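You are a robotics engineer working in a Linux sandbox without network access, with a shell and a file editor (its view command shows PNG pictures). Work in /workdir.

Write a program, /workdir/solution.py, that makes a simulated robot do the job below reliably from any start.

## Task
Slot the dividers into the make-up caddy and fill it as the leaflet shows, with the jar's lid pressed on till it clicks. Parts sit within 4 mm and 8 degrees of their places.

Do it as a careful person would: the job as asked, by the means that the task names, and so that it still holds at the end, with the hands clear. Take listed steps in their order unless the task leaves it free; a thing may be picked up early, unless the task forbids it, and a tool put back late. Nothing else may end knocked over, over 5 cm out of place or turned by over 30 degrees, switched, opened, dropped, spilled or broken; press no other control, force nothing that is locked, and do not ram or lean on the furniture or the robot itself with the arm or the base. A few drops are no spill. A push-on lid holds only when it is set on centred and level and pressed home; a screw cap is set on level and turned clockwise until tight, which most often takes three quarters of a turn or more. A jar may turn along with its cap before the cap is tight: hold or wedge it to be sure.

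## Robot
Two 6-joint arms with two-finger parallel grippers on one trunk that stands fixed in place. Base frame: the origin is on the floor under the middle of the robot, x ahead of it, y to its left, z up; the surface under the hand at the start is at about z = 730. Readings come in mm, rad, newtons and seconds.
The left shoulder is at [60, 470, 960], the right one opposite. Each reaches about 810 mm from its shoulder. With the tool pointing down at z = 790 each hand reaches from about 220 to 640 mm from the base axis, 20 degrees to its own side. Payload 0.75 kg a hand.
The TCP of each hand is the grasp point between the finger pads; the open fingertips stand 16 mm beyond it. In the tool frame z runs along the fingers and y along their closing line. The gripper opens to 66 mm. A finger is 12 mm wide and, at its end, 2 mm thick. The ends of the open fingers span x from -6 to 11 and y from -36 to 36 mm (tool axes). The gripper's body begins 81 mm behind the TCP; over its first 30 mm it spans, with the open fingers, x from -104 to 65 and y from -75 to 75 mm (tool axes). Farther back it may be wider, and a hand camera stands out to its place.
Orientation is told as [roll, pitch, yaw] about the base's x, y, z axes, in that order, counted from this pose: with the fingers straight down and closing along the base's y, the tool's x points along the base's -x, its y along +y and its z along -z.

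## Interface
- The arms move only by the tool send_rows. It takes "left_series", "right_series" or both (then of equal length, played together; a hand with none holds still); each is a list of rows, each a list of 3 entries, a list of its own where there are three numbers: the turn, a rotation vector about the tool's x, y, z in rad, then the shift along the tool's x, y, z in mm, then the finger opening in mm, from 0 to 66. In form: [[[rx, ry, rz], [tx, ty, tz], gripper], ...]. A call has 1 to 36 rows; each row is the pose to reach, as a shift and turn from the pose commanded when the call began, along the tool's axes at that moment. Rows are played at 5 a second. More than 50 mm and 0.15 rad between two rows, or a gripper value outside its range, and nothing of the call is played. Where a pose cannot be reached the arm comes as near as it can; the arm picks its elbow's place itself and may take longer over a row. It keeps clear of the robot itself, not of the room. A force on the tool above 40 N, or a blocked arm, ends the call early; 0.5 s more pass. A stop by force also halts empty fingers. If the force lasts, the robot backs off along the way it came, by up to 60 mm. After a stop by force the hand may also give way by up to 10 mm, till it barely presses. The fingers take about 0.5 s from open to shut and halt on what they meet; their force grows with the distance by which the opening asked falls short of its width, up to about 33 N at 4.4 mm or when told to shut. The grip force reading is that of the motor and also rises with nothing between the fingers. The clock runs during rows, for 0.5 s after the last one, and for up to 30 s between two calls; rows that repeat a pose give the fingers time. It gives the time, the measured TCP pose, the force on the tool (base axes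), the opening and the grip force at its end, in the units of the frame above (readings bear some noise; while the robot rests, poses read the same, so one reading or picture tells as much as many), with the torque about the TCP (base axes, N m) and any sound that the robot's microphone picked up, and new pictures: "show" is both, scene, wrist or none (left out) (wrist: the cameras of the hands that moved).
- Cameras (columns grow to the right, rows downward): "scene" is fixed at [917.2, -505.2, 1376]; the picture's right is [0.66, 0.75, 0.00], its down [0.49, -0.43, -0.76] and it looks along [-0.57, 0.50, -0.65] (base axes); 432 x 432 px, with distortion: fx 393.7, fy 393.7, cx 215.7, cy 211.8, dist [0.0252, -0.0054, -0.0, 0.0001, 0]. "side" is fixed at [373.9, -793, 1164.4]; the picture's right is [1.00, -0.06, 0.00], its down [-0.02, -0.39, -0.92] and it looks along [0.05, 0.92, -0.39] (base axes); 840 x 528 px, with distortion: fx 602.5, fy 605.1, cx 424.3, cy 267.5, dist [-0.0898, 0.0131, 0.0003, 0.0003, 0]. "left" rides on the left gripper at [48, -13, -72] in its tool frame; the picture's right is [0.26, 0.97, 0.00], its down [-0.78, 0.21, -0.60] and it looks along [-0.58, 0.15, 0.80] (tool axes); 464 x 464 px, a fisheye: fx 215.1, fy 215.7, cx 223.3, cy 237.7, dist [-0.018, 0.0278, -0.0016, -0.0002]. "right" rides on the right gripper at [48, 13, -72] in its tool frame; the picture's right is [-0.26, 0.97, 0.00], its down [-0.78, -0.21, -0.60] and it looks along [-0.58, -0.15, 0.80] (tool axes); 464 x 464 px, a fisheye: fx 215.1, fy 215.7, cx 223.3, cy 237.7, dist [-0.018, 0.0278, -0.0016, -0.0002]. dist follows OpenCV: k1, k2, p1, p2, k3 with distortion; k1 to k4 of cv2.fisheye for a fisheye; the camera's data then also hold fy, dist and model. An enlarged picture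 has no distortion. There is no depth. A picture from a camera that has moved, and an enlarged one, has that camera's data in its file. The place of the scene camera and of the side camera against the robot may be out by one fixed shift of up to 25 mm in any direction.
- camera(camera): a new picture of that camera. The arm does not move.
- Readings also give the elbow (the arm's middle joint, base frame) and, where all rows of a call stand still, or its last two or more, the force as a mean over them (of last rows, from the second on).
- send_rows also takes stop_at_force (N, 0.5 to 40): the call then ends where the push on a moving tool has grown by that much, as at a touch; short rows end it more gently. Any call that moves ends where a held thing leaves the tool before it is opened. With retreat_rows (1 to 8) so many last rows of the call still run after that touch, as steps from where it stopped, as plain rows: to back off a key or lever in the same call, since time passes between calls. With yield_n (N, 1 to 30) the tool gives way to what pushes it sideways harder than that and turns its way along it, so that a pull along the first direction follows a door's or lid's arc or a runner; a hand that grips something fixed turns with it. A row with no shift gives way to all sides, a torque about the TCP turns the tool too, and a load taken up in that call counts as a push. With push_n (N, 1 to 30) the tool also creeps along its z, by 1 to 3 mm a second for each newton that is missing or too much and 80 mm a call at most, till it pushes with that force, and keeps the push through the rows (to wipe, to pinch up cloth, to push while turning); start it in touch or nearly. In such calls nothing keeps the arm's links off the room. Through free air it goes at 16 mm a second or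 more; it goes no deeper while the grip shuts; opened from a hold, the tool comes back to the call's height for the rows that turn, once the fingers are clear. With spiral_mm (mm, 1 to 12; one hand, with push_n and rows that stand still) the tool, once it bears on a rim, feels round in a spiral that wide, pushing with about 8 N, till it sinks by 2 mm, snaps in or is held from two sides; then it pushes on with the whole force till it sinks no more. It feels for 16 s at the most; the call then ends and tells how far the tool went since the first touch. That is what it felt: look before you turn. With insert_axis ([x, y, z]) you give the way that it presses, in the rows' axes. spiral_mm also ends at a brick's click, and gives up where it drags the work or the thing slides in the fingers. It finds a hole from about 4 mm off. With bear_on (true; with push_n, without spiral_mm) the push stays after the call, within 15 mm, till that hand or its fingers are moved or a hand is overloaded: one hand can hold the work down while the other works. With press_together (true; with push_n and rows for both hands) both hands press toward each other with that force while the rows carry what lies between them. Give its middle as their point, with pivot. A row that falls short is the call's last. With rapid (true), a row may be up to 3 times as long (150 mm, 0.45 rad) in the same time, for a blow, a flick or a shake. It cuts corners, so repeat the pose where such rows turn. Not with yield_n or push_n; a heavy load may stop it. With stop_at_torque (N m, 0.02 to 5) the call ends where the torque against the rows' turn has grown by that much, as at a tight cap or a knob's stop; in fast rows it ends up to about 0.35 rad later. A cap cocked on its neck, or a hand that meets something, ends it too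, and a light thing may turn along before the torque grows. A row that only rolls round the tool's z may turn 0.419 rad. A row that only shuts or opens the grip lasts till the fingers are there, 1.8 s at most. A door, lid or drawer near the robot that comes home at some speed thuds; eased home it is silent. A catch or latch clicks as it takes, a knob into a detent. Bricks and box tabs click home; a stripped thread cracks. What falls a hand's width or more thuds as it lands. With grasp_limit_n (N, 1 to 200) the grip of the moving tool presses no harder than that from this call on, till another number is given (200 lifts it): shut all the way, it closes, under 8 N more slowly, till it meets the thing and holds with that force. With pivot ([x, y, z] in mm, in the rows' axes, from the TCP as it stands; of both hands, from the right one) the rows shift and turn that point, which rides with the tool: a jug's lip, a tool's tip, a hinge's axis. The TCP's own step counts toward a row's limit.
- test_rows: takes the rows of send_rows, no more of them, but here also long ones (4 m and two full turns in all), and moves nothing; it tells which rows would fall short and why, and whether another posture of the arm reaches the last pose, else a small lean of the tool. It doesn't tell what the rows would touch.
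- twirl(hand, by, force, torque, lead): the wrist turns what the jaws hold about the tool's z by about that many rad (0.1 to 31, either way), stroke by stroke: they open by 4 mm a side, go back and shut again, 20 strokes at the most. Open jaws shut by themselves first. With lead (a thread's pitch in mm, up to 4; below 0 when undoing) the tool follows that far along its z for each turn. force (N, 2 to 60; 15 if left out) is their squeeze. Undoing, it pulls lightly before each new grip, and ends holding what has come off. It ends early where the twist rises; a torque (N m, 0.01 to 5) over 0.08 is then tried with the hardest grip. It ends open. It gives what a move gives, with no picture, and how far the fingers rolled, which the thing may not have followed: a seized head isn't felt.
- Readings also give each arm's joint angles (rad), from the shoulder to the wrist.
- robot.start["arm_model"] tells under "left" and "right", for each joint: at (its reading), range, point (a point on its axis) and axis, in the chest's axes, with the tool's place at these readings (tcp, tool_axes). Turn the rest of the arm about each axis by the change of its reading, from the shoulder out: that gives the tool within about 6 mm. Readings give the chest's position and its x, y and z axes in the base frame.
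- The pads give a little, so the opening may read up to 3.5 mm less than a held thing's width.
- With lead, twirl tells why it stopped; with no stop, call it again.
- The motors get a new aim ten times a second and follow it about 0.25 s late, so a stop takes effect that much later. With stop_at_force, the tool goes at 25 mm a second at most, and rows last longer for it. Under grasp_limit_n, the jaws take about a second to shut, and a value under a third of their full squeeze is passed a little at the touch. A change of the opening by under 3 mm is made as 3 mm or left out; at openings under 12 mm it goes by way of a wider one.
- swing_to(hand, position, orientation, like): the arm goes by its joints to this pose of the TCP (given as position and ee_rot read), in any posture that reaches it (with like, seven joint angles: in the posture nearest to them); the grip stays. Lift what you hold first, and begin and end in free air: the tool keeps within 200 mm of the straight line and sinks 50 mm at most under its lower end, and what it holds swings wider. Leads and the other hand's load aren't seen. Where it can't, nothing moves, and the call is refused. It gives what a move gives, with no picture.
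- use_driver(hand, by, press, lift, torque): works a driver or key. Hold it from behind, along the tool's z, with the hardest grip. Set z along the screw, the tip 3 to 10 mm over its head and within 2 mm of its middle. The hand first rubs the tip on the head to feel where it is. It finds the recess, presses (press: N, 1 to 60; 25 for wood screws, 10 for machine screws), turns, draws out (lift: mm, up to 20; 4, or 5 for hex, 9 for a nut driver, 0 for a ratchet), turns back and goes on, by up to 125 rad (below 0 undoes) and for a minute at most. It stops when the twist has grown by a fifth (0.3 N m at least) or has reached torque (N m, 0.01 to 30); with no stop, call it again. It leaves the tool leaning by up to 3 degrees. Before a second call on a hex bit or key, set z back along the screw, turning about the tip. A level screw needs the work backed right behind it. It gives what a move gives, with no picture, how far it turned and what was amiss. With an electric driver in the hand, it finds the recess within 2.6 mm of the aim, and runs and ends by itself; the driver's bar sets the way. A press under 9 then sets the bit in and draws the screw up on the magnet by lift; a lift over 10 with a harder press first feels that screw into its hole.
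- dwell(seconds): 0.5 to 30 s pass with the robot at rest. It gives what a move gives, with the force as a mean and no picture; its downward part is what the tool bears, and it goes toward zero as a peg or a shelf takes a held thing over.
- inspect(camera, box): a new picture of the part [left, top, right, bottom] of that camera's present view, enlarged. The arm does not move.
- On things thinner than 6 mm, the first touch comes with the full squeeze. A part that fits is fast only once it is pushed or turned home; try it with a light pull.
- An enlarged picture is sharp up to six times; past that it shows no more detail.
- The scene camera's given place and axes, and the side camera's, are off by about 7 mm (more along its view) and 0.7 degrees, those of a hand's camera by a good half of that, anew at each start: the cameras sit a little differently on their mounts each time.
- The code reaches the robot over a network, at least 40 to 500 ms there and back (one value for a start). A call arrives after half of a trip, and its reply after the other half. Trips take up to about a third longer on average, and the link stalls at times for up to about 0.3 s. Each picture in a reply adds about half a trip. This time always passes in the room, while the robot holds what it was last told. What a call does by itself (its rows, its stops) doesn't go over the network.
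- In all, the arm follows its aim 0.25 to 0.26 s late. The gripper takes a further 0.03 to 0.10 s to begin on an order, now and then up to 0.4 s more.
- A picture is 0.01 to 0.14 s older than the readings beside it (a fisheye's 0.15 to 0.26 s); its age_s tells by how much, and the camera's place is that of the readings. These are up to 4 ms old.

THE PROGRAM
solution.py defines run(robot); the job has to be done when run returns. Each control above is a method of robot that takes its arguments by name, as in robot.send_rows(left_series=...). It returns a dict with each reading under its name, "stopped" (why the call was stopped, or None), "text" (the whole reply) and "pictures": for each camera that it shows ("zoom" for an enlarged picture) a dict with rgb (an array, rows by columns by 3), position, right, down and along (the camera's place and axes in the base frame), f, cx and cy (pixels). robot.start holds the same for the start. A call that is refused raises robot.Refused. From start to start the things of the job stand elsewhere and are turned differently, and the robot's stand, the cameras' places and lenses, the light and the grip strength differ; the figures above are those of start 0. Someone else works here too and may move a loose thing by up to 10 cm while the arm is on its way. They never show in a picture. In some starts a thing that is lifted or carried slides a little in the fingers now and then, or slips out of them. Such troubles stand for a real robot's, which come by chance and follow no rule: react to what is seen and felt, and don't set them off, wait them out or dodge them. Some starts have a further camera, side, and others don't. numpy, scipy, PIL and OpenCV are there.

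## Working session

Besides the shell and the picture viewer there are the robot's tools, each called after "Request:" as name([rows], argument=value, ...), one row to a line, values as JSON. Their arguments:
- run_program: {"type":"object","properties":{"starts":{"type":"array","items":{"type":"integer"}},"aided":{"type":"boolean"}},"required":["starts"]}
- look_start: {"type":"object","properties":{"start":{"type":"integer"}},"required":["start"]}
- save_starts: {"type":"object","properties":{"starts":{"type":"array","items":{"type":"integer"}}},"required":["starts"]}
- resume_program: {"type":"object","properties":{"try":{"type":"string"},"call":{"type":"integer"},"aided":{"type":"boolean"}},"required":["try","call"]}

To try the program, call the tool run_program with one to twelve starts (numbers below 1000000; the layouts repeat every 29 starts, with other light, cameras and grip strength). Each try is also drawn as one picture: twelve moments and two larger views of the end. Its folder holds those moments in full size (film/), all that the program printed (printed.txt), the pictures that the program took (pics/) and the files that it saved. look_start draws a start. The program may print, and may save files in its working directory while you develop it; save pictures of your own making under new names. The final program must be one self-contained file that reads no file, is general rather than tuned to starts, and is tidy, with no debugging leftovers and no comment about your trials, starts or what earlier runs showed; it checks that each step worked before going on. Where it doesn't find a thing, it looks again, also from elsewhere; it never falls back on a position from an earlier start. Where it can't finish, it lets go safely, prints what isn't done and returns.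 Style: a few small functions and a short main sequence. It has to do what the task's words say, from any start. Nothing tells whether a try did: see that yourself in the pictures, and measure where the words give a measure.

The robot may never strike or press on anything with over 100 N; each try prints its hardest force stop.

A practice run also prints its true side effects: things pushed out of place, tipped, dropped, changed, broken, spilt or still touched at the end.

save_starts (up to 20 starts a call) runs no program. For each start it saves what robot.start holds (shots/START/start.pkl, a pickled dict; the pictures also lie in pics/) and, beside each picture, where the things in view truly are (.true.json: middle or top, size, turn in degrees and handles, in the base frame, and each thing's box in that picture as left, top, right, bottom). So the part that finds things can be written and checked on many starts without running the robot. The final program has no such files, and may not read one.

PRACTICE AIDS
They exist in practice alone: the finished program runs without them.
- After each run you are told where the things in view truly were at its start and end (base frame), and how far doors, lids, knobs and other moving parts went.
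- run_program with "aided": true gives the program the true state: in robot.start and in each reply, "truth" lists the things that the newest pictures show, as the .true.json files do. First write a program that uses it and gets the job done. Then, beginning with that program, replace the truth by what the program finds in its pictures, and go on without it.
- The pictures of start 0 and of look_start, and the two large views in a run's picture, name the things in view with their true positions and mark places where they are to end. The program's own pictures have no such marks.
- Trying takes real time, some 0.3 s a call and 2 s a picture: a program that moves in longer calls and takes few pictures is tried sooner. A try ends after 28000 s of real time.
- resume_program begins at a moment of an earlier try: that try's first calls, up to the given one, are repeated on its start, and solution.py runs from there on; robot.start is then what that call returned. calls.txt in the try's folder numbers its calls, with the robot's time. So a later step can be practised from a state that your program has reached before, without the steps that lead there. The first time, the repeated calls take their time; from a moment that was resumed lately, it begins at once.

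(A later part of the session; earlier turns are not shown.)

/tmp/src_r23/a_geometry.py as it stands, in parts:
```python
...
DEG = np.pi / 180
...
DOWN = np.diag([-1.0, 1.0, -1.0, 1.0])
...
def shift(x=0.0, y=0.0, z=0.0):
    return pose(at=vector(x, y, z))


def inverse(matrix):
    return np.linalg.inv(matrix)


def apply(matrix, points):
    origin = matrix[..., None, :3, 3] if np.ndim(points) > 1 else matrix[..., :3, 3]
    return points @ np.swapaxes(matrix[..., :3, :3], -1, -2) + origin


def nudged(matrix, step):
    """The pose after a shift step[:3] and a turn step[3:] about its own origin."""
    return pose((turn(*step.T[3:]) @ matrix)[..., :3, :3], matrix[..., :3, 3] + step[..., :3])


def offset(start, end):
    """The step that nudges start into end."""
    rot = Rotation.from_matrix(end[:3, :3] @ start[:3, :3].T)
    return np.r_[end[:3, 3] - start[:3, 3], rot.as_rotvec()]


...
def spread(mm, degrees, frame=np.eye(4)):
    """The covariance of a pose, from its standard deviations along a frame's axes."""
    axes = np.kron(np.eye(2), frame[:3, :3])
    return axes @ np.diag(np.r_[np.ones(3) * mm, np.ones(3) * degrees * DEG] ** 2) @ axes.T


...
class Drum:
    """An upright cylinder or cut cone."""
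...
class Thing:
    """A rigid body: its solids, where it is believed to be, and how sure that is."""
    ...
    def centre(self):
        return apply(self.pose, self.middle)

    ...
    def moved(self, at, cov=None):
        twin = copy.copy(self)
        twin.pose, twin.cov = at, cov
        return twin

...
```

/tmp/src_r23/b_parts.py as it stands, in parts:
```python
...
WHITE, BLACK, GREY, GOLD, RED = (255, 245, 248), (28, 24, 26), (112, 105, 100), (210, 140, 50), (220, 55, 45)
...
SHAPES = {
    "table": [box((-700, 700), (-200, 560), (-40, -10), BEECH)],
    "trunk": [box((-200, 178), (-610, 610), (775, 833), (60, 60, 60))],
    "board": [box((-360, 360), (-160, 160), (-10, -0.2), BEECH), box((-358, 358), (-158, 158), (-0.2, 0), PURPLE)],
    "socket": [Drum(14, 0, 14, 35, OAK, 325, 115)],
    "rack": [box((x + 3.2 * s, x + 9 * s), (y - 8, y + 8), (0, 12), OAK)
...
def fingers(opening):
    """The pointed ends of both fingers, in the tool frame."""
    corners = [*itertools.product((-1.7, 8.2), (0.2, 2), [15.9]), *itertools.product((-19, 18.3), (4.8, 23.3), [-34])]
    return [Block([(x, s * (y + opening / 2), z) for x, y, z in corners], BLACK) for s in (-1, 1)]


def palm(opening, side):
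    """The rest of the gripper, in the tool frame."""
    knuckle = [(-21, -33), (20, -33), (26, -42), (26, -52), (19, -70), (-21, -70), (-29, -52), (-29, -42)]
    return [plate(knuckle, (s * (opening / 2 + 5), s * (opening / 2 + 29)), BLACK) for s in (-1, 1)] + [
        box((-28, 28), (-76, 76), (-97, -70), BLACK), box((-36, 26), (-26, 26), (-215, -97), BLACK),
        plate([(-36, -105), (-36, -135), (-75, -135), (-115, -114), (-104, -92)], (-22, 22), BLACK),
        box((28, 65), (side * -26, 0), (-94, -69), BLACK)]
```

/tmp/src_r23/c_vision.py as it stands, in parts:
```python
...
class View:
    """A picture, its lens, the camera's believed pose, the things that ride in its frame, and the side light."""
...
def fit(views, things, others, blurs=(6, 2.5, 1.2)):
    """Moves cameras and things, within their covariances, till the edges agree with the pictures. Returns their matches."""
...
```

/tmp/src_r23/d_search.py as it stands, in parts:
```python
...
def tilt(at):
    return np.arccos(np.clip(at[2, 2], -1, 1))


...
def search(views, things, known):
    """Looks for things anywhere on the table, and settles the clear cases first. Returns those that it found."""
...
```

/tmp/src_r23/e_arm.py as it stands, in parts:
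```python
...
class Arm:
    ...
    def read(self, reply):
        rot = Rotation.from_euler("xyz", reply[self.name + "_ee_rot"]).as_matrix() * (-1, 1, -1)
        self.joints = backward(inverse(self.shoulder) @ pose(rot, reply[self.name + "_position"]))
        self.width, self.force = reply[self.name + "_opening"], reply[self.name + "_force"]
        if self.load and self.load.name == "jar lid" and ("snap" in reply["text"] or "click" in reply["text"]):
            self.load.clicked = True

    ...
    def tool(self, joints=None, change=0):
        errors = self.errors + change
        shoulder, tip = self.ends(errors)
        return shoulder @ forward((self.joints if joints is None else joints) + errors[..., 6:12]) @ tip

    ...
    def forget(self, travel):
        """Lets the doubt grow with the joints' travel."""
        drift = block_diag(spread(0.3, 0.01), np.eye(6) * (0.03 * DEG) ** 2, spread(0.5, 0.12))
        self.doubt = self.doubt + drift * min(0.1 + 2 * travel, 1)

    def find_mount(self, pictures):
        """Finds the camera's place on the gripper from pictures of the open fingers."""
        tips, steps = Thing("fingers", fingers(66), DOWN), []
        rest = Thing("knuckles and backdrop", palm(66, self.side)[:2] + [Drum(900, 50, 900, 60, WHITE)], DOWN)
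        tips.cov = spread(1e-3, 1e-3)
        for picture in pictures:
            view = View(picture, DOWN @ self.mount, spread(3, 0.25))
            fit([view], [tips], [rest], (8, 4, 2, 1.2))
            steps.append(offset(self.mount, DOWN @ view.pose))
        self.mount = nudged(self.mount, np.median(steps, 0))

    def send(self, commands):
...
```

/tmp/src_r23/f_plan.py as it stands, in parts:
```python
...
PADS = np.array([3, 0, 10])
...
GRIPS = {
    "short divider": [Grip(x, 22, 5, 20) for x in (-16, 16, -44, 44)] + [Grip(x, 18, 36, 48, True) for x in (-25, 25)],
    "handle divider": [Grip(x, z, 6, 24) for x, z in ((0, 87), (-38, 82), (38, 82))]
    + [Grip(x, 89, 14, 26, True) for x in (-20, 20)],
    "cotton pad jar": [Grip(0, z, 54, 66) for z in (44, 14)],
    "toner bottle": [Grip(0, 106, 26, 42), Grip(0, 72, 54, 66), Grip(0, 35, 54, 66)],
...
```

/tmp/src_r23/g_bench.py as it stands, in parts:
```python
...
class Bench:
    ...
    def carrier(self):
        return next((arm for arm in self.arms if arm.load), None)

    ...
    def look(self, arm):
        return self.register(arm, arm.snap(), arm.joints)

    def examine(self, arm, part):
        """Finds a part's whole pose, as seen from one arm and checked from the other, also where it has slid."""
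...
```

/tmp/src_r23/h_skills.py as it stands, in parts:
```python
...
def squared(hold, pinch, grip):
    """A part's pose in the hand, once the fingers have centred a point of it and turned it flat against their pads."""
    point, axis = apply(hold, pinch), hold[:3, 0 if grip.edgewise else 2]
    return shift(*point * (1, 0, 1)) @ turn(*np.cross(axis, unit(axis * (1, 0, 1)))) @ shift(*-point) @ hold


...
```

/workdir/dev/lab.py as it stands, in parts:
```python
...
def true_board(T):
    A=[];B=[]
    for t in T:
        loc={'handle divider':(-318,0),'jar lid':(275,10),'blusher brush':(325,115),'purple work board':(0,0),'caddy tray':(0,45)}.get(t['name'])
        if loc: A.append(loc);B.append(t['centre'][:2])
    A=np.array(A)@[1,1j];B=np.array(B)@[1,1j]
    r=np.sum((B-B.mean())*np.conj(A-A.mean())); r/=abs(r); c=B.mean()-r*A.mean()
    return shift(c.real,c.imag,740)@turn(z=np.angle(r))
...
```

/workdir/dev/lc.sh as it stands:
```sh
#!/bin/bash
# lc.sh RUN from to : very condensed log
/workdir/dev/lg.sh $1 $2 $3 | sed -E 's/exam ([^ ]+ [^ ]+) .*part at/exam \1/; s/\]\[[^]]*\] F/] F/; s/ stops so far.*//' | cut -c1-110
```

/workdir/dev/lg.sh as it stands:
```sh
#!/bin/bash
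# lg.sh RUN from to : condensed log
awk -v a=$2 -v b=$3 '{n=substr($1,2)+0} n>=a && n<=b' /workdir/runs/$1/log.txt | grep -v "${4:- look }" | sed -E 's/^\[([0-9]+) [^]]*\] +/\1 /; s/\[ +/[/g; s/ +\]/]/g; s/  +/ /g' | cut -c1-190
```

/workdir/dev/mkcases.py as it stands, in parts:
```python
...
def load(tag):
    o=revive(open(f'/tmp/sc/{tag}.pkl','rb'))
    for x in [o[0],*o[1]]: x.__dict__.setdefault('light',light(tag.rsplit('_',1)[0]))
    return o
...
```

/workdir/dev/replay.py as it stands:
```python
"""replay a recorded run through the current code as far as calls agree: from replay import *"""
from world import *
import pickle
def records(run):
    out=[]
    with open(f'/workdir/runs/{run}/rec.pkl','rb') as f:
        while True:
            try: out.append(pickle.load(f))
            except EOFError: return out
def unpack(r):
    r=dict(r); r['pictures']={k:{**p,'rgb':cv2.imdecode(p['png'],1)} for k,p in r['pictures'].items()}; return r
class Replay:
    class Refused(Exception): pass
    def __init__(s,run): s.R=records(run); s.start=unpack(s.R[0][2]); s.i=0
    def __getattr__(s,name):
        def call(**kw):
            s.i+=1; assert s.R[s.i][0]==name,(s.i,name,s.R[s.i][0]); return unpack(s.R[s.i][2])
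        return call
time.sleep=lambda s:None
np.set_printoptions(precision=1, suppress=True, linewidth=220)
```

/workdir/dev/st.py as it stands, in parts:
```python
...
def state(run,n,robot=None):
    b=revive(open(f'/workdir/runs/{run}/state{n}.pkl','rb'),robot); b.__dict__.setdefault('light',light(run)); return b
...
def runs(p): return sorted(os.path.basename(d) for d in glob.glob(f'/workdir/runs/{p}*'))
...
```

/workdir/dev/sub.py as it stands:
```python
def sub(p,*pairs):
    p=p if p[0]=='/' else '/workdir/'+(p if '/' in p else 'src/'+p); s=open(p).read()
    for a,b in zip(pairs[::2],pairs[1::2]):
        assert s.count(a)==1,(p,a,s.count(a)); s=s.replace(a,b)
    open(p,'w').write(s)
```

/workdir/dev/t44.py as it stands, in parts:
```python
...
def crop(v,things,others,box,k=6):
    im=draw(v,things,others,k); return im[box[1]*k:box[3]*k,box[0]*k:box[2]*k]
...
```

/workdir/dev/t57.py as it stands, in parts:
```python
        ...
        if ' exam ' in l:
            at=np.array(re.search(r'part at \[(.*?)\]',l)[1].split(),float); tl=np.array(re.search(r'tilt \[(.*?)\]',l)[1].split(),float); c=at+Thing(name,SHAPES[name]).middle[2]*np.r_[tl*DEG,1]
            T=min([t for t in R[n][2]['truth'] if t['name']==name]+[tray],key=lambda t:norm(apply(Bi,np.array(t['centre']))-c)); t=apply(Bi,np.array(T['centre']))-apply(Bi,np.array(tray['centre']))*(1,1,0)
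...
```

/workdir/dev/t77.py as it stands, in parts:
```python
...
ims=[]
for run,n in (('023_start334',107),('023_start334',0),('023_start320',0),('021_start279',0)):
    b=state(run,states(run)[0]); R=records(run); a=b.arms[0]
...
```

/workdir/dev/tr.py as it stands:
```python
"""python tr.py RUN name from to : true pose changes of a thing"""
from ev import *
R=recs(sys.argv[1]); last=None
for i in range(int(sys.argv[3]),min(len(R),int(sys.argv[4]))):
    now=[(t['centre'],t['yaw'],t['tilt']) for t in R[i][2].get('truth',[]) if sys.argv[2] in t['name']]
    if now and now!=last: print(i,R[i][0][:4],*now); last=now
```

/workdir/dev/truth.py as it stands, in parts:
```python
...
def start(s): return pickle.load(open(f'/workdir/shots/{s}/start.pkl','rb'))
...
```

```bash
cd /workdir/dev; cat /tmp/m1.txt /tmp/m2.txt | awk '{print $(NF-6)-$(NF-2), $(NF-6), $(NF-4), $1,$2}' | sort -n | head -5;  cat /tmp/m1.txt /tmp/m2.txt | awk '{print $(NF-4)}' | sort -n | head -3
python - <<'E'
from sub import sub
sub('e_arm.py','''        tips, steps = Thing("fingers", fingers(66), DOWN), []
        rest = Thing("knuckles and backdrop", palm(66, self.side)[:2] + [Drum(900, 50, 900, 60, WHITE)], DOWN)
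        tips.cov = spread(1e-3, 1e-3)
        for picture in pictures:
            view = View(picture, DOWN @ self.mount, spread(3, 0.25))
            fit([view], [tips], [rest], (8, 4, 2, 1.2))
            steps.append(offset(self.mount, DOWN @ view.pose))
        self.mount = nudged(self.mount, np.median(steps, 0))
''','''        tips = Thing("fingers", fingers(66)).moved(DOWN, spread(1e-3, 1e-3))
        rest = Thing("knuckles and backdrop", palm(66, self.side)[:2] + [Drum(900, 50, 900, 60, WHITE)], DOWN)
        blend = {**pictures[0], "rgb": np.mean([picture["rgb"] for picture in pictures], 0).astype(np.uint8)}
        views = [View(blend, DOWN @ shift(*guess) @ self.mount, spread(5, 0.25))
                 for guess in itertools.product((0, -7, 7), repeat=3)]
        self.mount = DOWN @ max(views, key=lambda view: fit([view], [tips], [rest], (8, 4, 2, 1.2))[view].share).pose
''')
E
cat sub.py; grep -n "def moved" -A8 ../src/a_geometry.py
```

```text
0.06 0.98 16 020_start178 l
0.06 0.98 16 020_start185 r
0.06 0.98 18 021_start192 r
0.06 0.98 19 020_start192 r
0.07 0.99 14 019_start165 r
9
12
12
def sub(p,*pairs):
    p=p if p[0]=='/' else '/workdir/'+(p if '/' in p else 'src/'+p); s=open(p).read()
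    for a,b in zip(pairs[::2],pairs[1::2]):
        assert s.count(a)==1,(p,a,s.count(a)); s=s.replace(a,b)
    open(p,'w').write(s)
196:    def moved(self, at, cov=None):
197-        twin = copy.copy(self)
198-        twin.pose, twin.cov = at, cov
199-        return twin
200-
201-    @cached_property
202-    def skin(self):
203-        """Scattered points on the surface in random order, their normals and their colours."""
204-        found = []
```

```bash
cd /workdir/dev; for r in 324 330; do n=$(grep "has not stayed" ../runs/023_start$r/log.txt | head -1 | sed -E 's/^\[([0-9]+).*/\1/'); echo == $r $n; grep " grasp brush stand" ../runs/023_start$r/log.txt | head -3; ./lc.sh 023_start$r $((n-22)) $((n+1)); python tr.py 023_start$r "brush stand" $((n-22)) $((n+1)); done
```

```text
== 324 245
[202 487s c95]  grasp brush stand cost 2.9 left Grip(x=-3, z=47, width=56, opening=66, edgewise=False) lean 24
[268 656s c147]  grasp brush stand cost 3.8 left Grip(x=-3, z=47, width=56, opening=66, edgewise=False) lean 24
[299 751s c167]  grasp brush stand cost 4.0 left Grip(x=-3, z=47, width=56, opening=66, edgewise=False) lean 30
224 exam 0.64/212 0.49/95 [-76.8 81.2 35.3] tilt [-0.1 -0.2] yaw 0.3
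225 l 7r at [-80.3 79.5 69.7] off [0.9 0.1 0.4] F [0.8 -2.4 2.5] w 55.2
227 exam 0.68/203 0.29/33 [-76. 81.6 13.6] tilt [3.9 3.4] yaw -0.3
227 ENTER True
228 l 11r at [-84.8 76.7 62.7] off [0.7 1.4 2.5] F [10.3 -11.3 -3.1] w 55.2
229 l 3r at [-85.1 76.5 62.9] off [0.4 1.2 2.7] F [7.5 -6.6 -2.2] w 55.2
230 l 3r at [-86. 75.9 62.7] off [-0.5 0.6 2.5] F [5.4 -5.5 -3.1] w 55.2
232 exam 0.72/182 0.24/40 [-76.1 82.8 6.7] tilt [-0.6 -0.1] yaw 0.3
232 HOME True
233 l 2r at [-86.2 75. 62.4] off [0.9 0.6 0.6] F [11.1 -10.5 -4.4] w 55.2
235 exam 0.73/175 0.19/42 [-75.3 83. 6.3] tilt [-1.2 -0.5] yaw 0.2
236 l 2r at [-87.1 74. 62.4] off [1. 0.6 0.2] F [10.8 -10.7 -5.1] w 55.2
238 exam 0.70/170 0.32/46 [-75.3 83. 5.8] tilt [-1.4 -0.8] yaw 0.2
239 l 2r at [-88.5 72.2 62.3] off [0.4 -0.3 -0.4] F [10.9 -9.3 -4.6] w 55.2
241 exam 0.70/169 0.25/55 [-76.4 82. 5.5] tilt [-1.5 -1.1] yaw 0.2
242 l 3r at [-88.9 71.6 62.] off [0.1 -1.1 -0.8] F [10.9 -10.1 -4.5] w 66.0
243 l 9r at [-88.5 71.4 123.3] off [0. 0.3 1.3] F [0. 0.6 -6.3] w 66.0
245 exam 0.82/128 0.76/187 [-82.4 76.3 6.4] tilt [-0. 0.] yaw 0.2
245 TROUBLE the brush stand has not stayed in its place
246 l 3r at [-88.5 71.1 123.6] off [0.1 0.2 1.4] F [-0.5 0.3 -6.4] w 66.0
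223 came ([488.0, 25.0, 803.0], 82.0, 1)
225 send ([488.0, 25.0, 782.0], 81.0, 1)
228 send ([487.0, 28.0, 776.0], 82.0, 4)
229 send ([487.0, 28.0, 776.0], 81.0, 4)
230 send ([486.0, 29.0, 776.0], 82.0, 4)
233 send ([485.0, 30.0, 776.0], 82.0, 4)
236 send ([484.0, 31.0, 776.0], 82.0, 4)
239 send ([483.0, 33.0, 776.0], 82.0, 4)
242 send ([483.0, 31.0, 774.0], 81.0, 0)
== 330 463
[385 906s c162]  grasp brush stand cost 2.8 left Grip(x=-3, z=47, width=56, opening=66, edgewise=False) lean 24
[486 1159s c241]  grasp brush stand cost 3.9 left Grip(x=-3, z=47, width=56, opening=66, edgewise=False) lean 24
[514 1240s c262]  grasp brush stand cost 3.9 left Grip(x=-3, z=47, width=56, opening=66, edgewise=False) lean 30
442 exam 0.63/178 0.83/51 [-75.3 80.1 9.6] tilt [-5.4 -3.3] yaw 0.4
442 ENTER True
443 l 13r at [-79.7 78.9 67.5] off [1.9 2.6 5.4] F [-8.2 10.2 0.5] w 55.1
444 l 3r at [-81. 77.7 63.2] off [0.7 1.5 1.1] F [-5.6 7.7 2.1] w 55.1
445 l 3r at [-79.4 78.1 64.6] off [2.3 1.9 2.5] F [-3.2 4.1 0.2] w 55.1
447 exam 0.70/196 0.19/26 [-74.2 81.9 6.8] tilt [4.3 2.5] yaw 0.4
447 HOME True
448 l 4r at [-79.9 76.9 65.1] off [1.4 1.5 1.2] F [9.6 -10.4 -6.4] w 55.1
450 exam 0.72/196 0.17/28 [-73.9 81.9 6.8] tilt [3.6 2.1] yaw 0.6
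451 l 3r at [-83. 72.3 64.] off [-0.9 -2.3 -0.1] F [9.9 -11.7 -5.1] w 55.1
453 exam 0.71/180 0.21/38 [-78.1 75.8 6.6] tilt [3.9 2.6] yaw 0.6
454 l 5r at [-79.6 77.6 66.7] off [1.7 2. 3.4] F [-7.1 8.8 1.2] w 55.1
456 exam 0.73/202 0.14/27 [-72.4 84.1 8.3] tilt [2.7 1.2] yaw 0.5
457 l 5r at [-84.4 71.6 62.8] off [-0.9 -1.3 -1.8] F [8.5 -12.1 -4.2] w 55.1
459 exam 0.74/176 0.11/37 [-77.3 77.2 4.4] tilt [2.8 1.9] yaw 0.4
460 l 3r at [-83.8 72.7 65.3] off [-0.3 -0.3 0.9] F [8.9 -11.1 -4.5] w 66.0
461 l 10r at [-82.7 73.6 129.2] off [0.8 1.3 3.9] F [0.5 -0.9 -5.7] w 66.0
463 exam 0.78/128 0.78/186 [-80.5 74. 6.5] tilt [-0. 0.2] yaw 0.4
463 TROUBLE the brush stand has not stayed in its place
464 l 3r at [-82.3 73.9 129.5] off [0.8 1.3 4.] F [1.4 -0.3 -5.1] w 66.0
441 came ([450.0, 0.0, 778.0], -71.0, 5)
443 send ([453.0, -4.0, 779.0], -71.0, 1)
444 send ([452.0, -3.0, 775.0], -71.0, 1)
445 send ([452.0, -4.0, 776.0], -71.0, 1)
448 send ([451.0, -4.0, 776.0], -71.0, 1)
451 send ([447.0, 0.0, 775.0], -71.0, 1)
452 came ([447.0, 0.0, 776.0], -71.0, 1)
454 send ([452.0, -5.0, 778.0], -71.0, 1)
457 send ([447.0, 1.0, 774.0], -71.0, 0)
```

```bash
cd /workdir/dev; cat ov.py; ./lg.sh 023_start324 208 232 xxx | cut -c1-170; python ov.py 023_start324 480 3 224a 224b 227b 232a 232b 245b
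```

```text
import sys,cv2,numpy as np
# ov.py run size cols call...
run,size,cols=sys.argv[1],int(sys.argv[2]),int(sys.argv[3]); ims=[]
for c in sys.argv[4:]:
    r=run
    if ':' in c: r,c=c.split(':')
    im=cv2.imread(f'/workdir/runs/{r}/ov/{c}.jpg'); im=cv2.resize(im,(size,size),interpolation=cv2.INTER_AREA); cv2.putText(im,c,(5,20),0,.7,(0,255,255),2); ims.append(im)
while len(ims)%cols: ims.append(ims[0]*0)
cv2.imwrite('/workdir/view/a.png',np.vstack([np.hstack(ims[i:i+cols]) for i in range(0,len(ims),cols)]))
208 look l 0.67/284 [0.2 -0. -0.][-0.1 -0. -0.1] stand 0.53/189
209 l 3r at [-234. 123.9 55.6] off [-0.5 -0. -1.6][-0.2 0.2 -0.3] F [-3.3 2.8 6.1] w 55.2
210 l 6r at [-234.1 123.2 70.7] off [-0.1 -0.7 -4.9][-0.7 0.2 0.2] F [-1.2 0.3 -7.9] w 55.2
210 next goal cost 2.3 [-77.3 80.7 6.]
211 l 26r at [-80.2 76.9 164.3] off [1. -1.6 -3.7][-0.6 0.3 0.1] F [2.6 -2.5 2.9] w 55.2
212 r 24r at [-43.1 -83.3 200.3] off [-1. 2.8 -2.1][0.5 0. 0.1] F [1. 1.7 -1.] w 66.0
213 look r 0.92/771 [0.4 0.4 0.5][-0. 0. 0.] short 0.59/38
214 look l 0.76/701 [-0.1 0.2 0.2][-0. 0.1 0.] short 0.50/35 handl 0.52/142
215 look r zoom 0.91/90 [-0.1 0.1 -0.][0. -0. -0.] toner 0.91/33[-0.5 1.2 0.] gold 0.84/31[0.7 1.2 0.]
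215 exam 0.66/199 0.72/215 [-0.1 0.1 0.5][0.3 -0.1 0.] part at [-76.7 78.7 108.9] tilt [0.2 0.3] yaw 0.1
216 l 10r at [-81.5 80. 99.9] off [-0.1 1.5 -0.7][0.3 0.2 0.1] F [2.3 -1.4 2.1] w 55.2
217 look l 0.73/519 [-0.3 -0.1 -0.3][0. -0. 0.] short 0.42/42 short 0.56/69 handl 0.48/51 gold 0.53/75
218 look r zoom 0.92/386 [-0.2 0.1 -0.2][0. -0. -0.] 
218 exam 0.64/205 0.65/141 [-0. 0.2 -0.][0.5 -0.1 0.] part at [-77.8 82.4 44.3] tilt [0. -0.8] yaw -0.0
219 l 9r at [-83. 79.5 100.1] off [-1.5 0.5 -0.2][-0.1 -0. -0.2] F [0.5 -0.3 1.6] w 55.2
220 l 9r at [-83.4 78.9 99.2] off [-2. -0.1 -1.1][-0.1 0. 0.1] F [1.8 -0.4 1.5] w 55.2
221 l 9r at [-80.5 79. 100.8] off [1. -0. 0.4][0.2 -0.2 0.2] F [2.5 -1.7 1.6] w 55.2
222 l 5r at [-80.6 79.2 90.4] off [0.9 0.2 1.1][0.2 0. 0.4] F [1.9 -1.4 2.9] w 55.2
223 look l 0.75/533 [-0.1 0.1 0.][0. -0. 0.] short 0.57/36 short 0.54/73 handl 0.49/48 toner 0.96/83[0. -1.2 0.] gold 0.78/26[0.5 -1.5 -0.]
224 look r zoom 0.92/412 [-0.1 0.2 0.1][-0. -0. -0.] 
224 exam 0.64/212 0.49/95 [-0.1 0.2 0.2][-0. -0.1 0.] part at [-76.8 81.2 35.3] tilt [-0.1 -0.2] yaw 0.3
225 l 7r at [-80.3 79.5 69.7] off [0.9 0.1 0.4][0.1 0.1 -0.2] F [0.8 -2.4 2.5] w 55.2
226 look l 0.75/499 [-0. -0.2 -0.3][0. 0. 0.] short 0.42/70 handl 0.49/42
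227 look r zoom 0.86/418 [0. 0.1 0.][-0. 0. -0.] short 0.58/44
227 exam 0.68/203 0.29/33 [0.4 0.4 -0.8][-3.4 3.8 0.1] part at [-76. 81.6 13.6] tilt [3.9 3.4] yaw -0.3
227 ENTER True
228 l 11r at [-84.8 76.7 62.7] off [0.7 1.4 2.5][0. -0.1 0.2] F [10.3 -11.3 -3.1] w 55.2
229 l 3r at [-85.1 76.5 62.9] off [0.4 1.2 2.7][0.1 -0.5 -0.] F [7.5 -6.6 -2.2] w 55.2
230 l 3r at [-86. 75.9 62.7] off [-0.5 0.6 2.5][-0.1 -0.3 0.4] F [5.4 -5.5 -3.1] w 55.2
231 look l 0.76/506 [0.2 -0. -0.4][0.1 -0.2 0.] short 0.44/65
232 look r zoom 0.83/382 [-0. 0.1 0.][-0. -0. -0.] short 0.54/51
232 exam 0.72/182 0.24/40 [1.7 1.5 -0.8][0.2 -0.3 0.] part at [-76.1 82.8 6.7] tilt [-0.6 -0.1] yaw 0.3
232 HOME True
```

View /workdir/view/a.png

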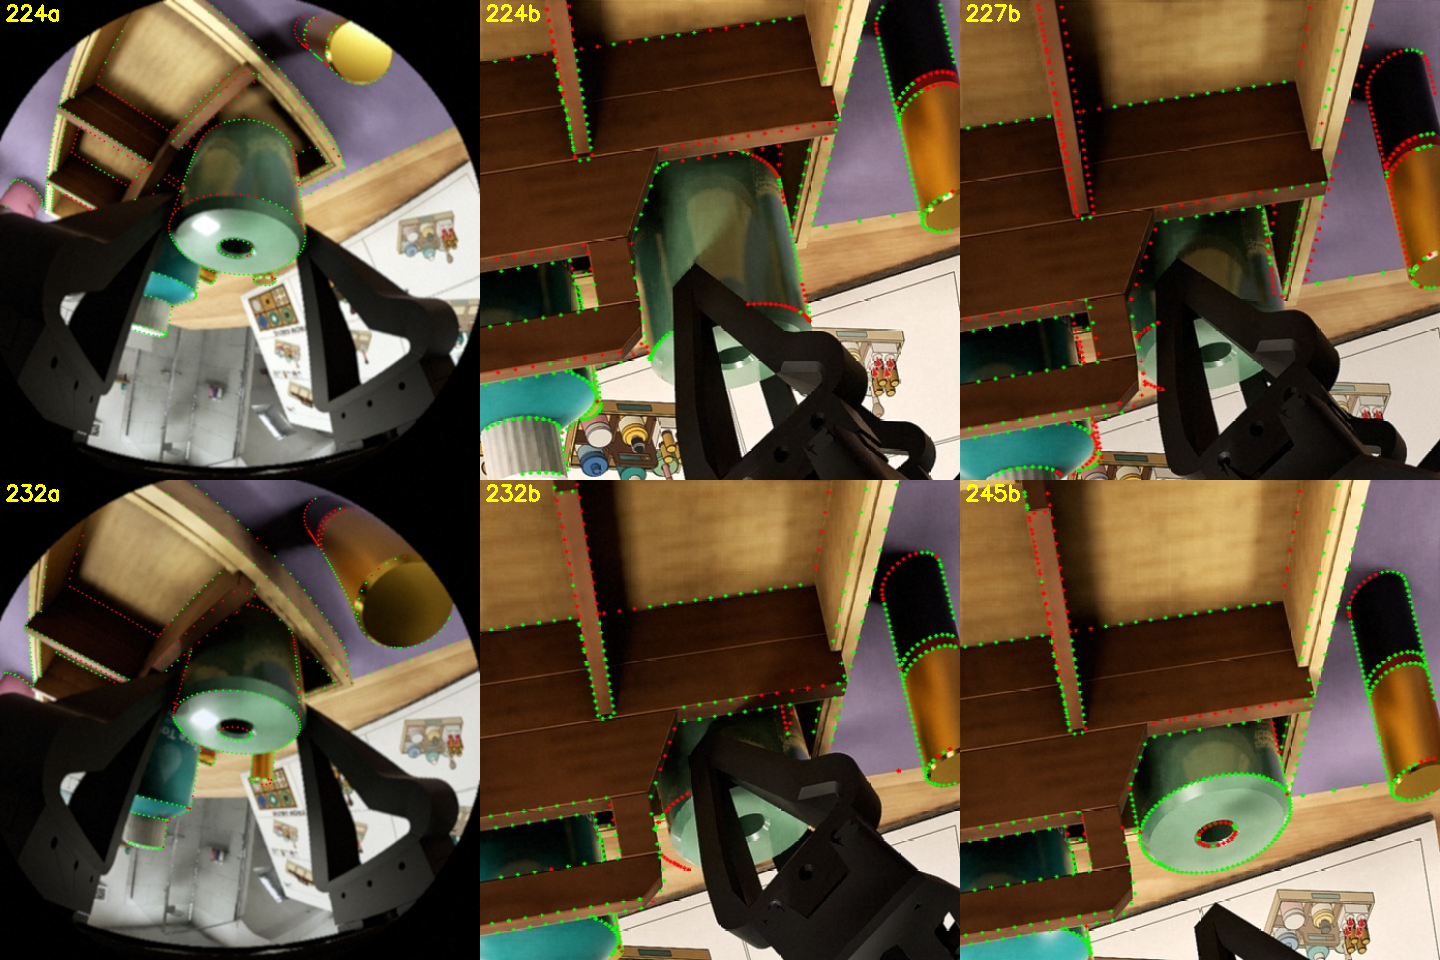

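```bash
cd /workdir/dev; cat jumps.py; cat track.py | head -70; grep -l "SLIDES" *.py
```

```text
"""python jumps.py RUN... : true jumps (>18 mm, same height) of things while both hands are open"""
from ev import *
for run in sys.argv[1:]:
    last={}; s=''; held={}
    moves=[(int(m[1]),m[2]) for m in re.finditer(r'^\[(\d+) .*MOVE (.*) to',open(f'/workdir/runs/{run}/log.txt').read(),re.M)]
    for i,(n,k,d) in enumerate(recs(run)):
        cur=([(c,m) for c,m in moves if c<i] or [(0,'')])[-1]
        if any(v[0][2]==0 for v in k.values() if n=='send_rows'): held[cur[1]]=i
        ts=d.get('truth',[])
        for t in ts:
            nm=t['name']
            if nm in ('gold lipstick','short divider'): continue
            if nm in last and held.get(nm,-1)<last[nm][0]:
                dd=np.linalg.norm(np.subtract(t['centre'],last[nm][1]))
                if dd>18: s+=f' {last[nm][0]}-{i}:{nm} {dd:.0f} (move {cur[0]} {cur[1][:9]})'
            last[nm]=i,t['centre']
    if s: print(run,s[:400])
"""python track.py TAG RUN... : replays each move with the current code; tray error and part-vs-tray error at every look -> /tmp/tk_TAG_RUN.pkl"""
from st import *
import re
class Rep:
    class Refused(Exception): pass
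    def __init__(s,run): s.R=records(run); s.start=unpack(s.R[0][2]); s.i=0
    def send_rows(s,**kw):
        R=s.R; (k,rows),=kw.items(); j=s.i+1
        while R[j][0]=='send_rows':
            if k in R[j][1] and R[j][1][k][0][2]==rows[0][2]:
                [a.read(R[q][2]) for q in range(s.i+1,j) for a in s.b.arms if a.name+'_series' in R[q][1]]; s.i=j; break
            j+=1
        return next(R[j][2] for j in range(s.i,0,-1) if R[j][0]=='send_rows')
    def pic(s,name,camera):
        R=s.R
        while R[s.i+1][0]=='send_rows':
            s.i+=1; [a.read(R[s.i][2]) for a in s.b.arms if a.name+'_series' in R[s.i][1]]
        s.i+=1; assert R[s.i][0]==name and R[s.i][1]['camera']==camera; return unpack(R[s.i][2])
    def camera(s,camera): return s.pic('camera',camera)
    def inspect(s,camera,box): return s.pic('inspect',camera)
def moves(run):
    for m in re.finditer(r'^\[(\d+) .*MOVE (.*) to (.*)',open(f'/workdir/runs/{run}/log.txt').read(),re.M):
        if m[3]!='board': yield int(m[1]),m[2]
def step_of(b,name): return [s for s in b.steps if s.part.name==name and (s.part not in b.seated or s.part.name not in ('short divider','gold lipstick'))][0]
if __name__=='__main__':
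  reg,exa=Bench.register,Bench.examine
  Bench.travel=lambda b,arm,goal: arm.follow(np.array([goal]),400)
  def true(name,near):
    cs=[apply(Bi,np.array(t['centre'])) for t in T.R[T.i][2].get('truth',[]) if t['name']==name]
    if cs: last[name]=min(cs,key=lambda c:norm(c-near))
    return last[name] if cs or name=='caddy tray' else None
  def register(b,arm,*a):
    v,m=reg(b,arm,*a); ds=[m[t] for t in m if 'divider' in t.name and t in b.seated]
    out.append(('reg',T.i,v.fisheye,(b.tray.centre()-true('caddy tray',0))[:2],m[b.tray].share,m[b.tray].count,sum(d.share*d.count for d in ds),sum(d.count for d in ds))); return v,m
  def examine(b,arm,part):
    exa(b,arm,part); c=true(part.name,part.centre())
    if c is not None and norm(c[:2]-(0,45))<130: out.append(('exa',T.i,part.name,part.centre()-c-(b.tray.centre()-true('caddy tray',0))*(1,1,0),bool(b.carrier())))
  Bench.register,Bench.examine=register,examine
  for run in sys.argv[2:]:
    T=Rep(run); out=[]; last={'caddy tray':np.array([0,45,16.])}; Bi=inverse(true_board(T.start['truth'])); true('caddy tray',0); bad=0
    for n,name in list(moves(run))[:int(os.environ.get('N',16))]:
        T.i=n; T.b=b=state(run,n,T)
        try: move(b,step_of(b,name))
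        except (AssertionError,Trouble,IndexError): bad+=1
    pickle.dump(out,open(f'/tmp/tk_{sys.argv[1]}_{run}.pkl','wb'))
```

```bash
cd /workdir/dev; cat > t79.py <<'E'
"""exams whose estimate is far from truth"""
from st import *
import re,collections
N=collections.Counter(); B=collections.Counter()
for pre in sys.argv[1:]:
 for run in runs(pre):
  if run in('023_start334','020_start192'): continue
  R=records(run); Bi=inverse(true_board(R[0][2]['truth'])); name=None; s=''
  for l in open(f'/workdir/runs/{run}/log.txt'):
    if l[0]!='[': continue
    n=int(l[1:].split()[0])
    if 'MOVE' in l: name=l.split('MOVE ')[1].split(' to ')[0]
    if name and ' exam ' in l and name!='jar lid':
        at=np.array(re.search(r'part at \[(.*?)\]',l)[1].split(),float); tl=np.array(re.search(r'tilt \[(.*?)\]',l)[1].split(),float)
        if norm(tl)>15: continue
        c=at+Thing(name,SHAPES[name]).middle[2]*np.r_[tl*DEG,1]
        Ts=[t for t in R[n][2].get('truth',[])+R[n-1][2].get('truth',[]) if t['name']==name]
        if not Ts: continue
        T=min(Ts,key=lambda t:norm(apply(Bi,np.array(t['centre']))-c)); e=c-apply(Bi,np.array(T['centre'])); N[name]+=1
        if norm(e)>3 or abs(norm(tl)-T['tilt'])>2.7:
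            B[name]+=1; s+=f"\n  {n} {name[:9]} e{norm(e):.1f} t{norm(tl):.0f}/{T['tilt']} {' '.join(l.split('exam ')[1].split()[:2])}"
  if s: print(run,s.replace('\n',';')[:420])
print({k:(B[k],N[k]) for k in N})
E
python t79.py 020 021 023
```

```text
020_start174 ;  281 brush sta e2.2 t6/1 0.64/205 0.48/65;  294 brush sta e2.3 t6/1 0.58/209 0.55/28;  304 brush sta e3.6 t5/1 0.61/211 0.16/24;  307 brush sta e4.8 t5/1 0.62/189 0.29/27;  310 brush sta e5.5 t4/1 0.67/208 0.15/25;  313 brush sta e4.8 t4/0 0.62/191 0.24/24;  316 brush sta e5.3 t4/1 0.65/197 0.19/26
020_start177 ;  31 short div e3.7 t1/1 0.64/89 0.53/177;  37 short div e4.8 t0/0 0.67/85 0.49/158;  40 short div e5.4 t0/0 0.68/86 0.51/181;  45 short div e5.2 t1/1 0.69/87 0.47/176;  49 short div e6.3 t9/9 0.54/86 0.50/160;  53 short div e5.9 t0/0 0.54/83 0.50/190;  61 short div e5.8 t3/3 0.53/79 0.51/170;  65 short div e5.4 t6/6 0.53/79 0.53/163;  72 short div e5.4 t0/0 0.50/79 0.52/182;  80 short div e5.5 t0/1 0.49/80 0.52/175
020_start180 ;  310 brush sta e3.1 t1/2 0.66/201 0.74/45;  392 blusher b e3.4 t10/10 0.79/131 0.82/116
020_start185 ;  226 brush sta e1.5 t6/1 0.67/185 0.71/149;  242 brush sta e1.5 t5/1 0.71/170 0.56/51;  245 brush sta e1.4 t6/1 0.66/194 0.57/39;  248 brush sta e1.3 t6/1 0.66/186 0.46/38;  251 brush sta e1.2 t5/1 0.65/183 0.52/41;  369 cold crea e3.7 t2/1 0.79/164 0.88/268;  372 cold crea e4.4 t0/1 0.80/168 0.83/236;  376 cold crea e4.3 t0/1 0.75/162 0.80/218
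021_start192 ;  89 short div e0.7 t0/3 0.34/52 0.88/144;  415 cold crea e2.9 t5/0 0.54/139 0.56/220;  613 gold lips e2.8 t3/0 0.74/89 0.86/152;  638 gold lips e2.5 t3/0 0.67/95 0.85/229;  654 gold lips e3.0 t0/0 0.75/124 0.86/168;  664 gold lips e2.7 t4/0 0.79/106 0.78/120;  668 gold lips e3.0 t3/3 0.76/104 0.79/110;  674 gold lips e3.0 t3/3 0.75/103 0.81/112;  680 gold lips e3.0 t3/3 0.78/103 0.81/110
021_start264 ;  422 gold lips e1.5 t5/0 0.87/143 0.83/188;  426 gold lips e1.9 t0/5 0.85/126 0.84/151;  429 gold lips e2.5 t0/5 0.84/115 0.97/114
021_start271 ;  623 gold lips e1.6 t3/0 0.85/114 0.84/106;  631 gold lips e1.1 t5/0 0.89/121 0.78/110;  637 gold lips e0.8 t4/0 0.89/119 0.78/114;  695 gold lips e0.4 t4/1 0.83/117 0.89/92
021_start274 ;  208 short div e3.0 t0/1 0.65/81 0.80/44;  788 gold lips e1.2 t4/0 0.82/117 0.75/124
021_start277 ;  170 gold lips e0.2 t5/1 0.77/150 0.79/234;  174 gold lips e0.4 t0/5 0.75/149 0.79/214;  178 gold lips e0.7 t0/6 0.75/149 0.76/215;  464 gold lips e2.0 t4/0 0.85/157 0.98/145
021_start279 ;  285 brush sta e1.4 t3/0 0.68/189 0.76/143;  294 brush sta e1.7 t3/0 0.71/188 0.71/141;  528 gold lips e1.8 t4/0 0.88/138 0.73/185;  538 gold lips e1.4 t2/5 0.84/117 0.82/140;  587 gold lips e1.0 t4/0 0.70/117 0.84/148
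021_start282 ;  76 gold lips e2.0 t3/0 0.75/161 0.00/0;  84 gold lips e0.7 t0/3 0.75/157 0.00/0
023_start320 ;  562 gold lips e1.6 t3/0 0.90/123 0.77/114;  565 gold lips e1.0 t3/0 0.91/123 0.72/115;  568 gold lips e1.0 t3/0 0.88/124 0.69/116;  661 gold lips e1.1 t3/0 0.81/125 0.90/106
023_start324 ;  227 brush sta e3.8 t5/1 0.68/203 0.29/33;  232 brush sta e6.1 t1/4 0.72/182 0.24/40;  235 brush sta e8.0 t1/4 0.73/175 0.19/42;  238 brush sta e9.3 t2/4 0.70/170 0.32/46;  241 brush sta e9.9 t2/4 0.70/169 0.25/55;  283 brush sta e2.5 t5/1 0.58/202 0.61/53;  286 brush sta e2.6 t5/1 0.60/197 0.60/47;  289 brush sta e4.8 t3/1 0.68/188 0.35/47;  292 brush sta e5.2 t3/1 0.69/181 0.29/51;  295 brush sta e5.6 t3/1 0.70/1
023_start325 ;  47 short div e3.4 t2/2 0.59/26 0.80/58;  290 brush sta e2.9 t3/0 0.82/178 0.45/68;  296 brush sta e3.3 t4/0 0.79/176 0.43/66;  552 gold lips e1.1 t3/0 0.72/137 0.77/215;  770 gold lips e0.6 t3/0 0.67/137 0.77/209;  1074 gold lips e1.2 t3/0 0.70/137 0.79/211
023_start328 ;  152 short div e3.6 t1/1 0.52/22 0.80/58
023_start330 ;  406 brush sta e1.7 t6/1 0.60/198 0.45/90;  415 brush sta e2.4 t6/1 0.61/195 0.44/85;  425 brush sta e1.7 t6/1 0.59/197 0.45/86;  438 brush sta e2.0 t6/1 0.57/199 0.48/90;  447 brush sta e5.1 t5/1 0.70/196 0.19/26;  450 brush sta e5.6 t4/1 0.72/196 0.17/28;  453 brush sta e4.3 t5/1 0.71/180 0.21/38;  456 brush sta e6.3 t3/1 0.73/202 0.14/27;  459 brush sta e6.0 t3/0 0.74/176 0.11/37;  498 brush sta e2.3 t5/1 0.51/2
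023_start333 ;  431 brush sta e1.0 t6/1 0.65/198 0.41/70;  439 brush sta e4.3 t3/1 0.74/189 0.45/50;  442 brush sta e1.5 t5/1 0.70/162 0.57/36;  445 brush sta e1.6 t4/1 0.65/186 0.55/32;  448 brush sta e2.0 t4/1 0.67/180 0.53/31;  451 brush sta e1.8 t4/1 0.69/180 0.48/30
023_start336 ;  63 short div e4.7 t1/2 0.37/59 0.80/121;  67 short div e4.2 t1/0 0.44/140 0.90/143;  103 short div e4.0 t1/1 0.47/29 0.78/54
{'short divider': (27, 475), 'handle divider': (0, 353), 'toner bottle': (0, 210), 'cotton pad jar': (0, 210), 'brush stand': (52, 286), 'blusher brush': (1, 229), 'lipstick holder': (0, 190), 'cold cream jar': (7, 213), 'cologne bottle': (0, 197), 'gold lipstick': (33, 1143)}
```

```bash
cd /workdir/dev; cat > crop.py <<'E'
import sys,cv2,numpy as np
# crop.py size cols run:call:x:y:half (fractions)
size,cols=int(sys.argv[1]),int(sys.argv[2]); ims=[]
for a in sys.argv[3:]:
    r,c,x,y,h=a.split(':'); im=cv2.imread(f'/workdir/runs/{r}/ov/{c}.jpg'); n=len(im); x,y,h=[int(float(v)*n) for v in (x,y,h)]
    im=cv2.resize(im[max(y-h,0):y+h,max(x-h,0):x+h],(size,size),interpolation=cv2.INTER_CUBIC); cv2.putText(im,r[9:]+' '+c,(5,20),0,.7,(0,255,255),2); ims.append(im)
while len(ims)%cols: ims.append(ims[0]*0)
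cv2.imwrite('/workdir/view/a.png',np.vstack([np.hstack(ims[i:i+cols]) for i in range(0,len(ims),cols)]))
E
python crop.py 480 3 023_start324:224a:.5:.45:.2 023_start324:215b:.5:.5:.4 023_start324:245b:.55:.68:.2 020_start185:226a:.5:.45:.2 020_start185:226b:.5:.5:.4 023_start330:406a:.5:.45:.2
```

```text
(no output)
```

View /workdir/view/a.png

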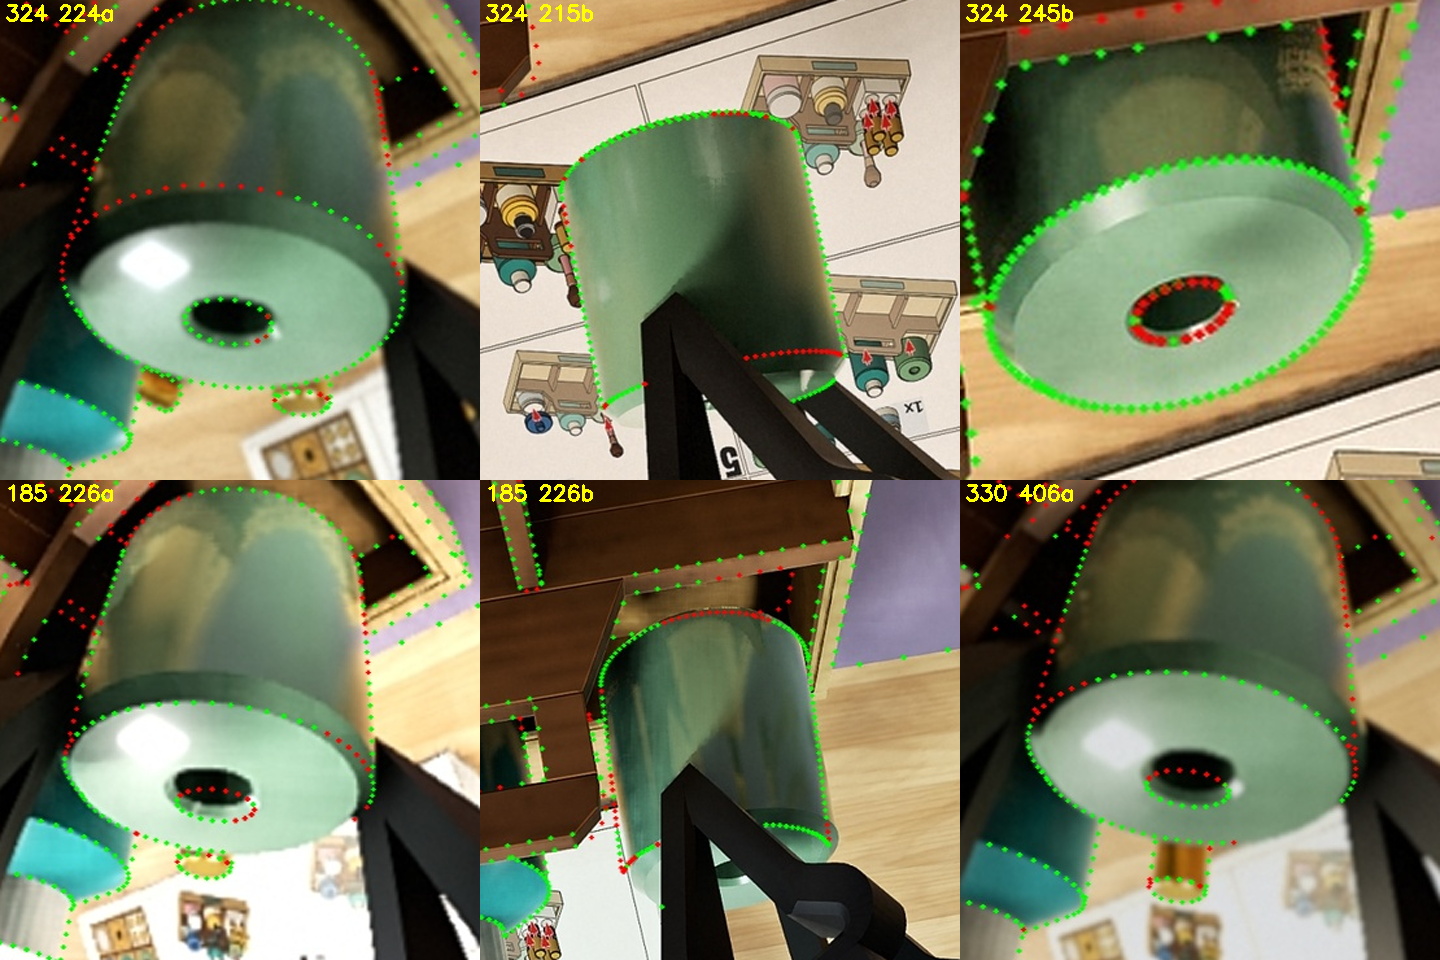

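```bash
cd /workdir/dev; cat > xb.py <<'E'
"""open-loop replay of exams: python xb.py TAG 'names,comma' RUNS... -> /tmp/xb_TAG_RUN.pkl ; env PATCH = code to exec in lab first"""
from st import *
import re,lab
exec(os.environ.get('PATCH',''),lab.__dict__)
class Rb:
    def camera(s,camera): return unpack(s.R[s.i][2])
    def inspect(s,camera,box): return unpack(s.R[s.i+1][2])
def replay(run,names):
    T=Rb(); R=T.R=records(run); T.start=unpack(R[0][2]); Bi=inverse(true_board(T.start['truth'])); out=[]; log=open(f'/workdir/runs/{run}/log.txt').read()
    ends=[int(m[1]) for m in re.finditer(r'^\[(\d+) .*(DONE|TROUBLE)',log,re.M)]
    for m in re.finditer(r'^\[(\d+) .*MOVE (.*) to (.*)',log,re.M):
        n,name=int(m[1]),m[2]
        if not any(k in name for k in names) or name=='jar lid': continue
        b=state(run,n,T); end=min(e for e in ends+[len(R)-2] if e>n); part=b.carrier() and b.carrier().load; tray=np.array([0,45,16.])
        if re.search(rf'^\[{n} .*MOVE.*\n(.*\n)?\[{n} .*TROUBLE',log,re.M): continue
        for r in R[:n]: tray=next((apply(Bi,np.array(t['centre'])) for t in r[2].get('truth',[]) if t['name']=='caddy tray'),tray)
        for i in range(n+1,end+1):
            k,kw,r=R[i]; T.i=i; tray=next((apply(Bi,np.array(t['centre'])) for t in r.get('truth',[]) if t['name']=='caddy tray'),tray)
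            if k=='send_rows':
                (s,rows),=kw.items(); a=b.arms[s[0]=='r']; j=a.joints; tool=a.tool(); a.read(r); a.forget(norm(a.joints-j))
                if rows[0][2]==0 and not a.load:
                    part=part or min([p for p in b.parts if p.name==name],key=lambda p:norm(p.centre()-tool[:3,3]))
                    h=inverse(tool)@part.pose; pinch=apply(inverse(h),PADS)*('divider' in name,0,1)
                    for o in b.arms: o.load=None
                    a.load,a.hold=part,squared(h,pinch,GRIPS[name][0])
                if rows[0][2]>0: a.load=None
            elif k=='camera':
                a=b.arms[kw['camera']=='right']
                if R[i+1][0]!='inspect': b.look(a); continue
                try: b.examine(a,part)
                except Trouble: out.append((i,name,np.full(3,99.),99,True,np.zeros(3),np.zeros(3))); continue
                c=part.centre(); Ts=[t for t in R[i][2].get('truth',[])+R[i+1][2].get('truth',[]) if t['name']==name]
                if Ts:
                    t=min(Ts,key=lambda t:norm(apply(Bi,np.array(t['centre']))-c)); tc=apply(Bi,np.array(t['centre']))
                    out.append((i,name,c-tc,tilt(part.pose)/DEG-t['tilt'],bool(b.carrier()),b.tray.centre()-tray,tc-tray))
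    return out
if __name__=='__main__':
    for run in sys.argv[3:]: pickle.dump(replay(run,sys.argv[2].split(',')),open(f'/tmp/xb_{sys.argv[1]}_{run}.pkl','wb'))
E
cat > xb.sh <<'E'
#!/bin/bash
# xb.sh TAG names [prefix regex]
rm -f /tmp/xb_$1_*; ls ../runs | grep -E "^(${3:-020|021|023})" | grep -v "023_start334\|020_start192" | xargs -P2 -n3 python xb.py $1 "$2"; python xbrep.py $1
E
cat > xbrep.py <<'E'
import pickle,glob,sys,numpy as np
np.set_printoptions(precision=2,suppress=True,linewidth=200); norm=np.linalg.norm
for tag in sys.argv[1:]:
    D=[(f[-16:-4],*o) for f in sorted(glob.glob(f'/tmp/xb_{tag}_*')) for o in pickle.load(open(f,'rb'))]
    for name in sorted({d[2] for d in D}):
        d=[x for x in D if x[2]==name]; e=np.array([x[3] for x in d]); t=np.array([x[4] for x in d]); bad=(norm(e,axis=1)>3)|(abs(t)>2.7); rel=e-np.array([x[6] for x in d])
        rs={}
        for x,b in zip(d,bad): rs[x[0][:3]+x[0][-3:]]=rs.get(x[0][:3]+x[0][-3:],0)+int(b)
        print(tag,name[:9],len(d),'bad',bad.sum(),'rel mean',rel[~bad].mean(0),'sd',rel[~bad].std(0),'tilt %.2f'%np.sqrt((t[~bad]**2).mean()),' '.join(f'{k}:{v}' for k,v in rs.items() if v))
E
chmod +x xb.sh; time ./xb.sh a stand; PATCH='SHAPES["brush stand"]=lathe((130, 160, 135), (27, 0), (28, 1), (28, 53)) + lathe((150,180,155), (28, 53), (25, 55.9))+ lathe(MINT, (25, 55.9), (25, 56))+ lathe((40, 65, 45), (7, 56), (7, 56.1))' ./xb.sh b stand
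```

```text
a brush sta 286 bad 46 rel mean [ 0.47 -0.16  0.02] sd [0.7  0.56 0.5 ] tilt 0.74 020174:8 020180:1 020185:5 021279:1 023324:5 023325:2 023330:19 023333:5
b brush sta 286 bad 1 rel mean [ 0.15 -0.24  0.38] sd [0.54 0.52 0.36] tilt 0.42 023324:1
real	4m10.871s
user	7m20.941s
sys	0m3.666s
```

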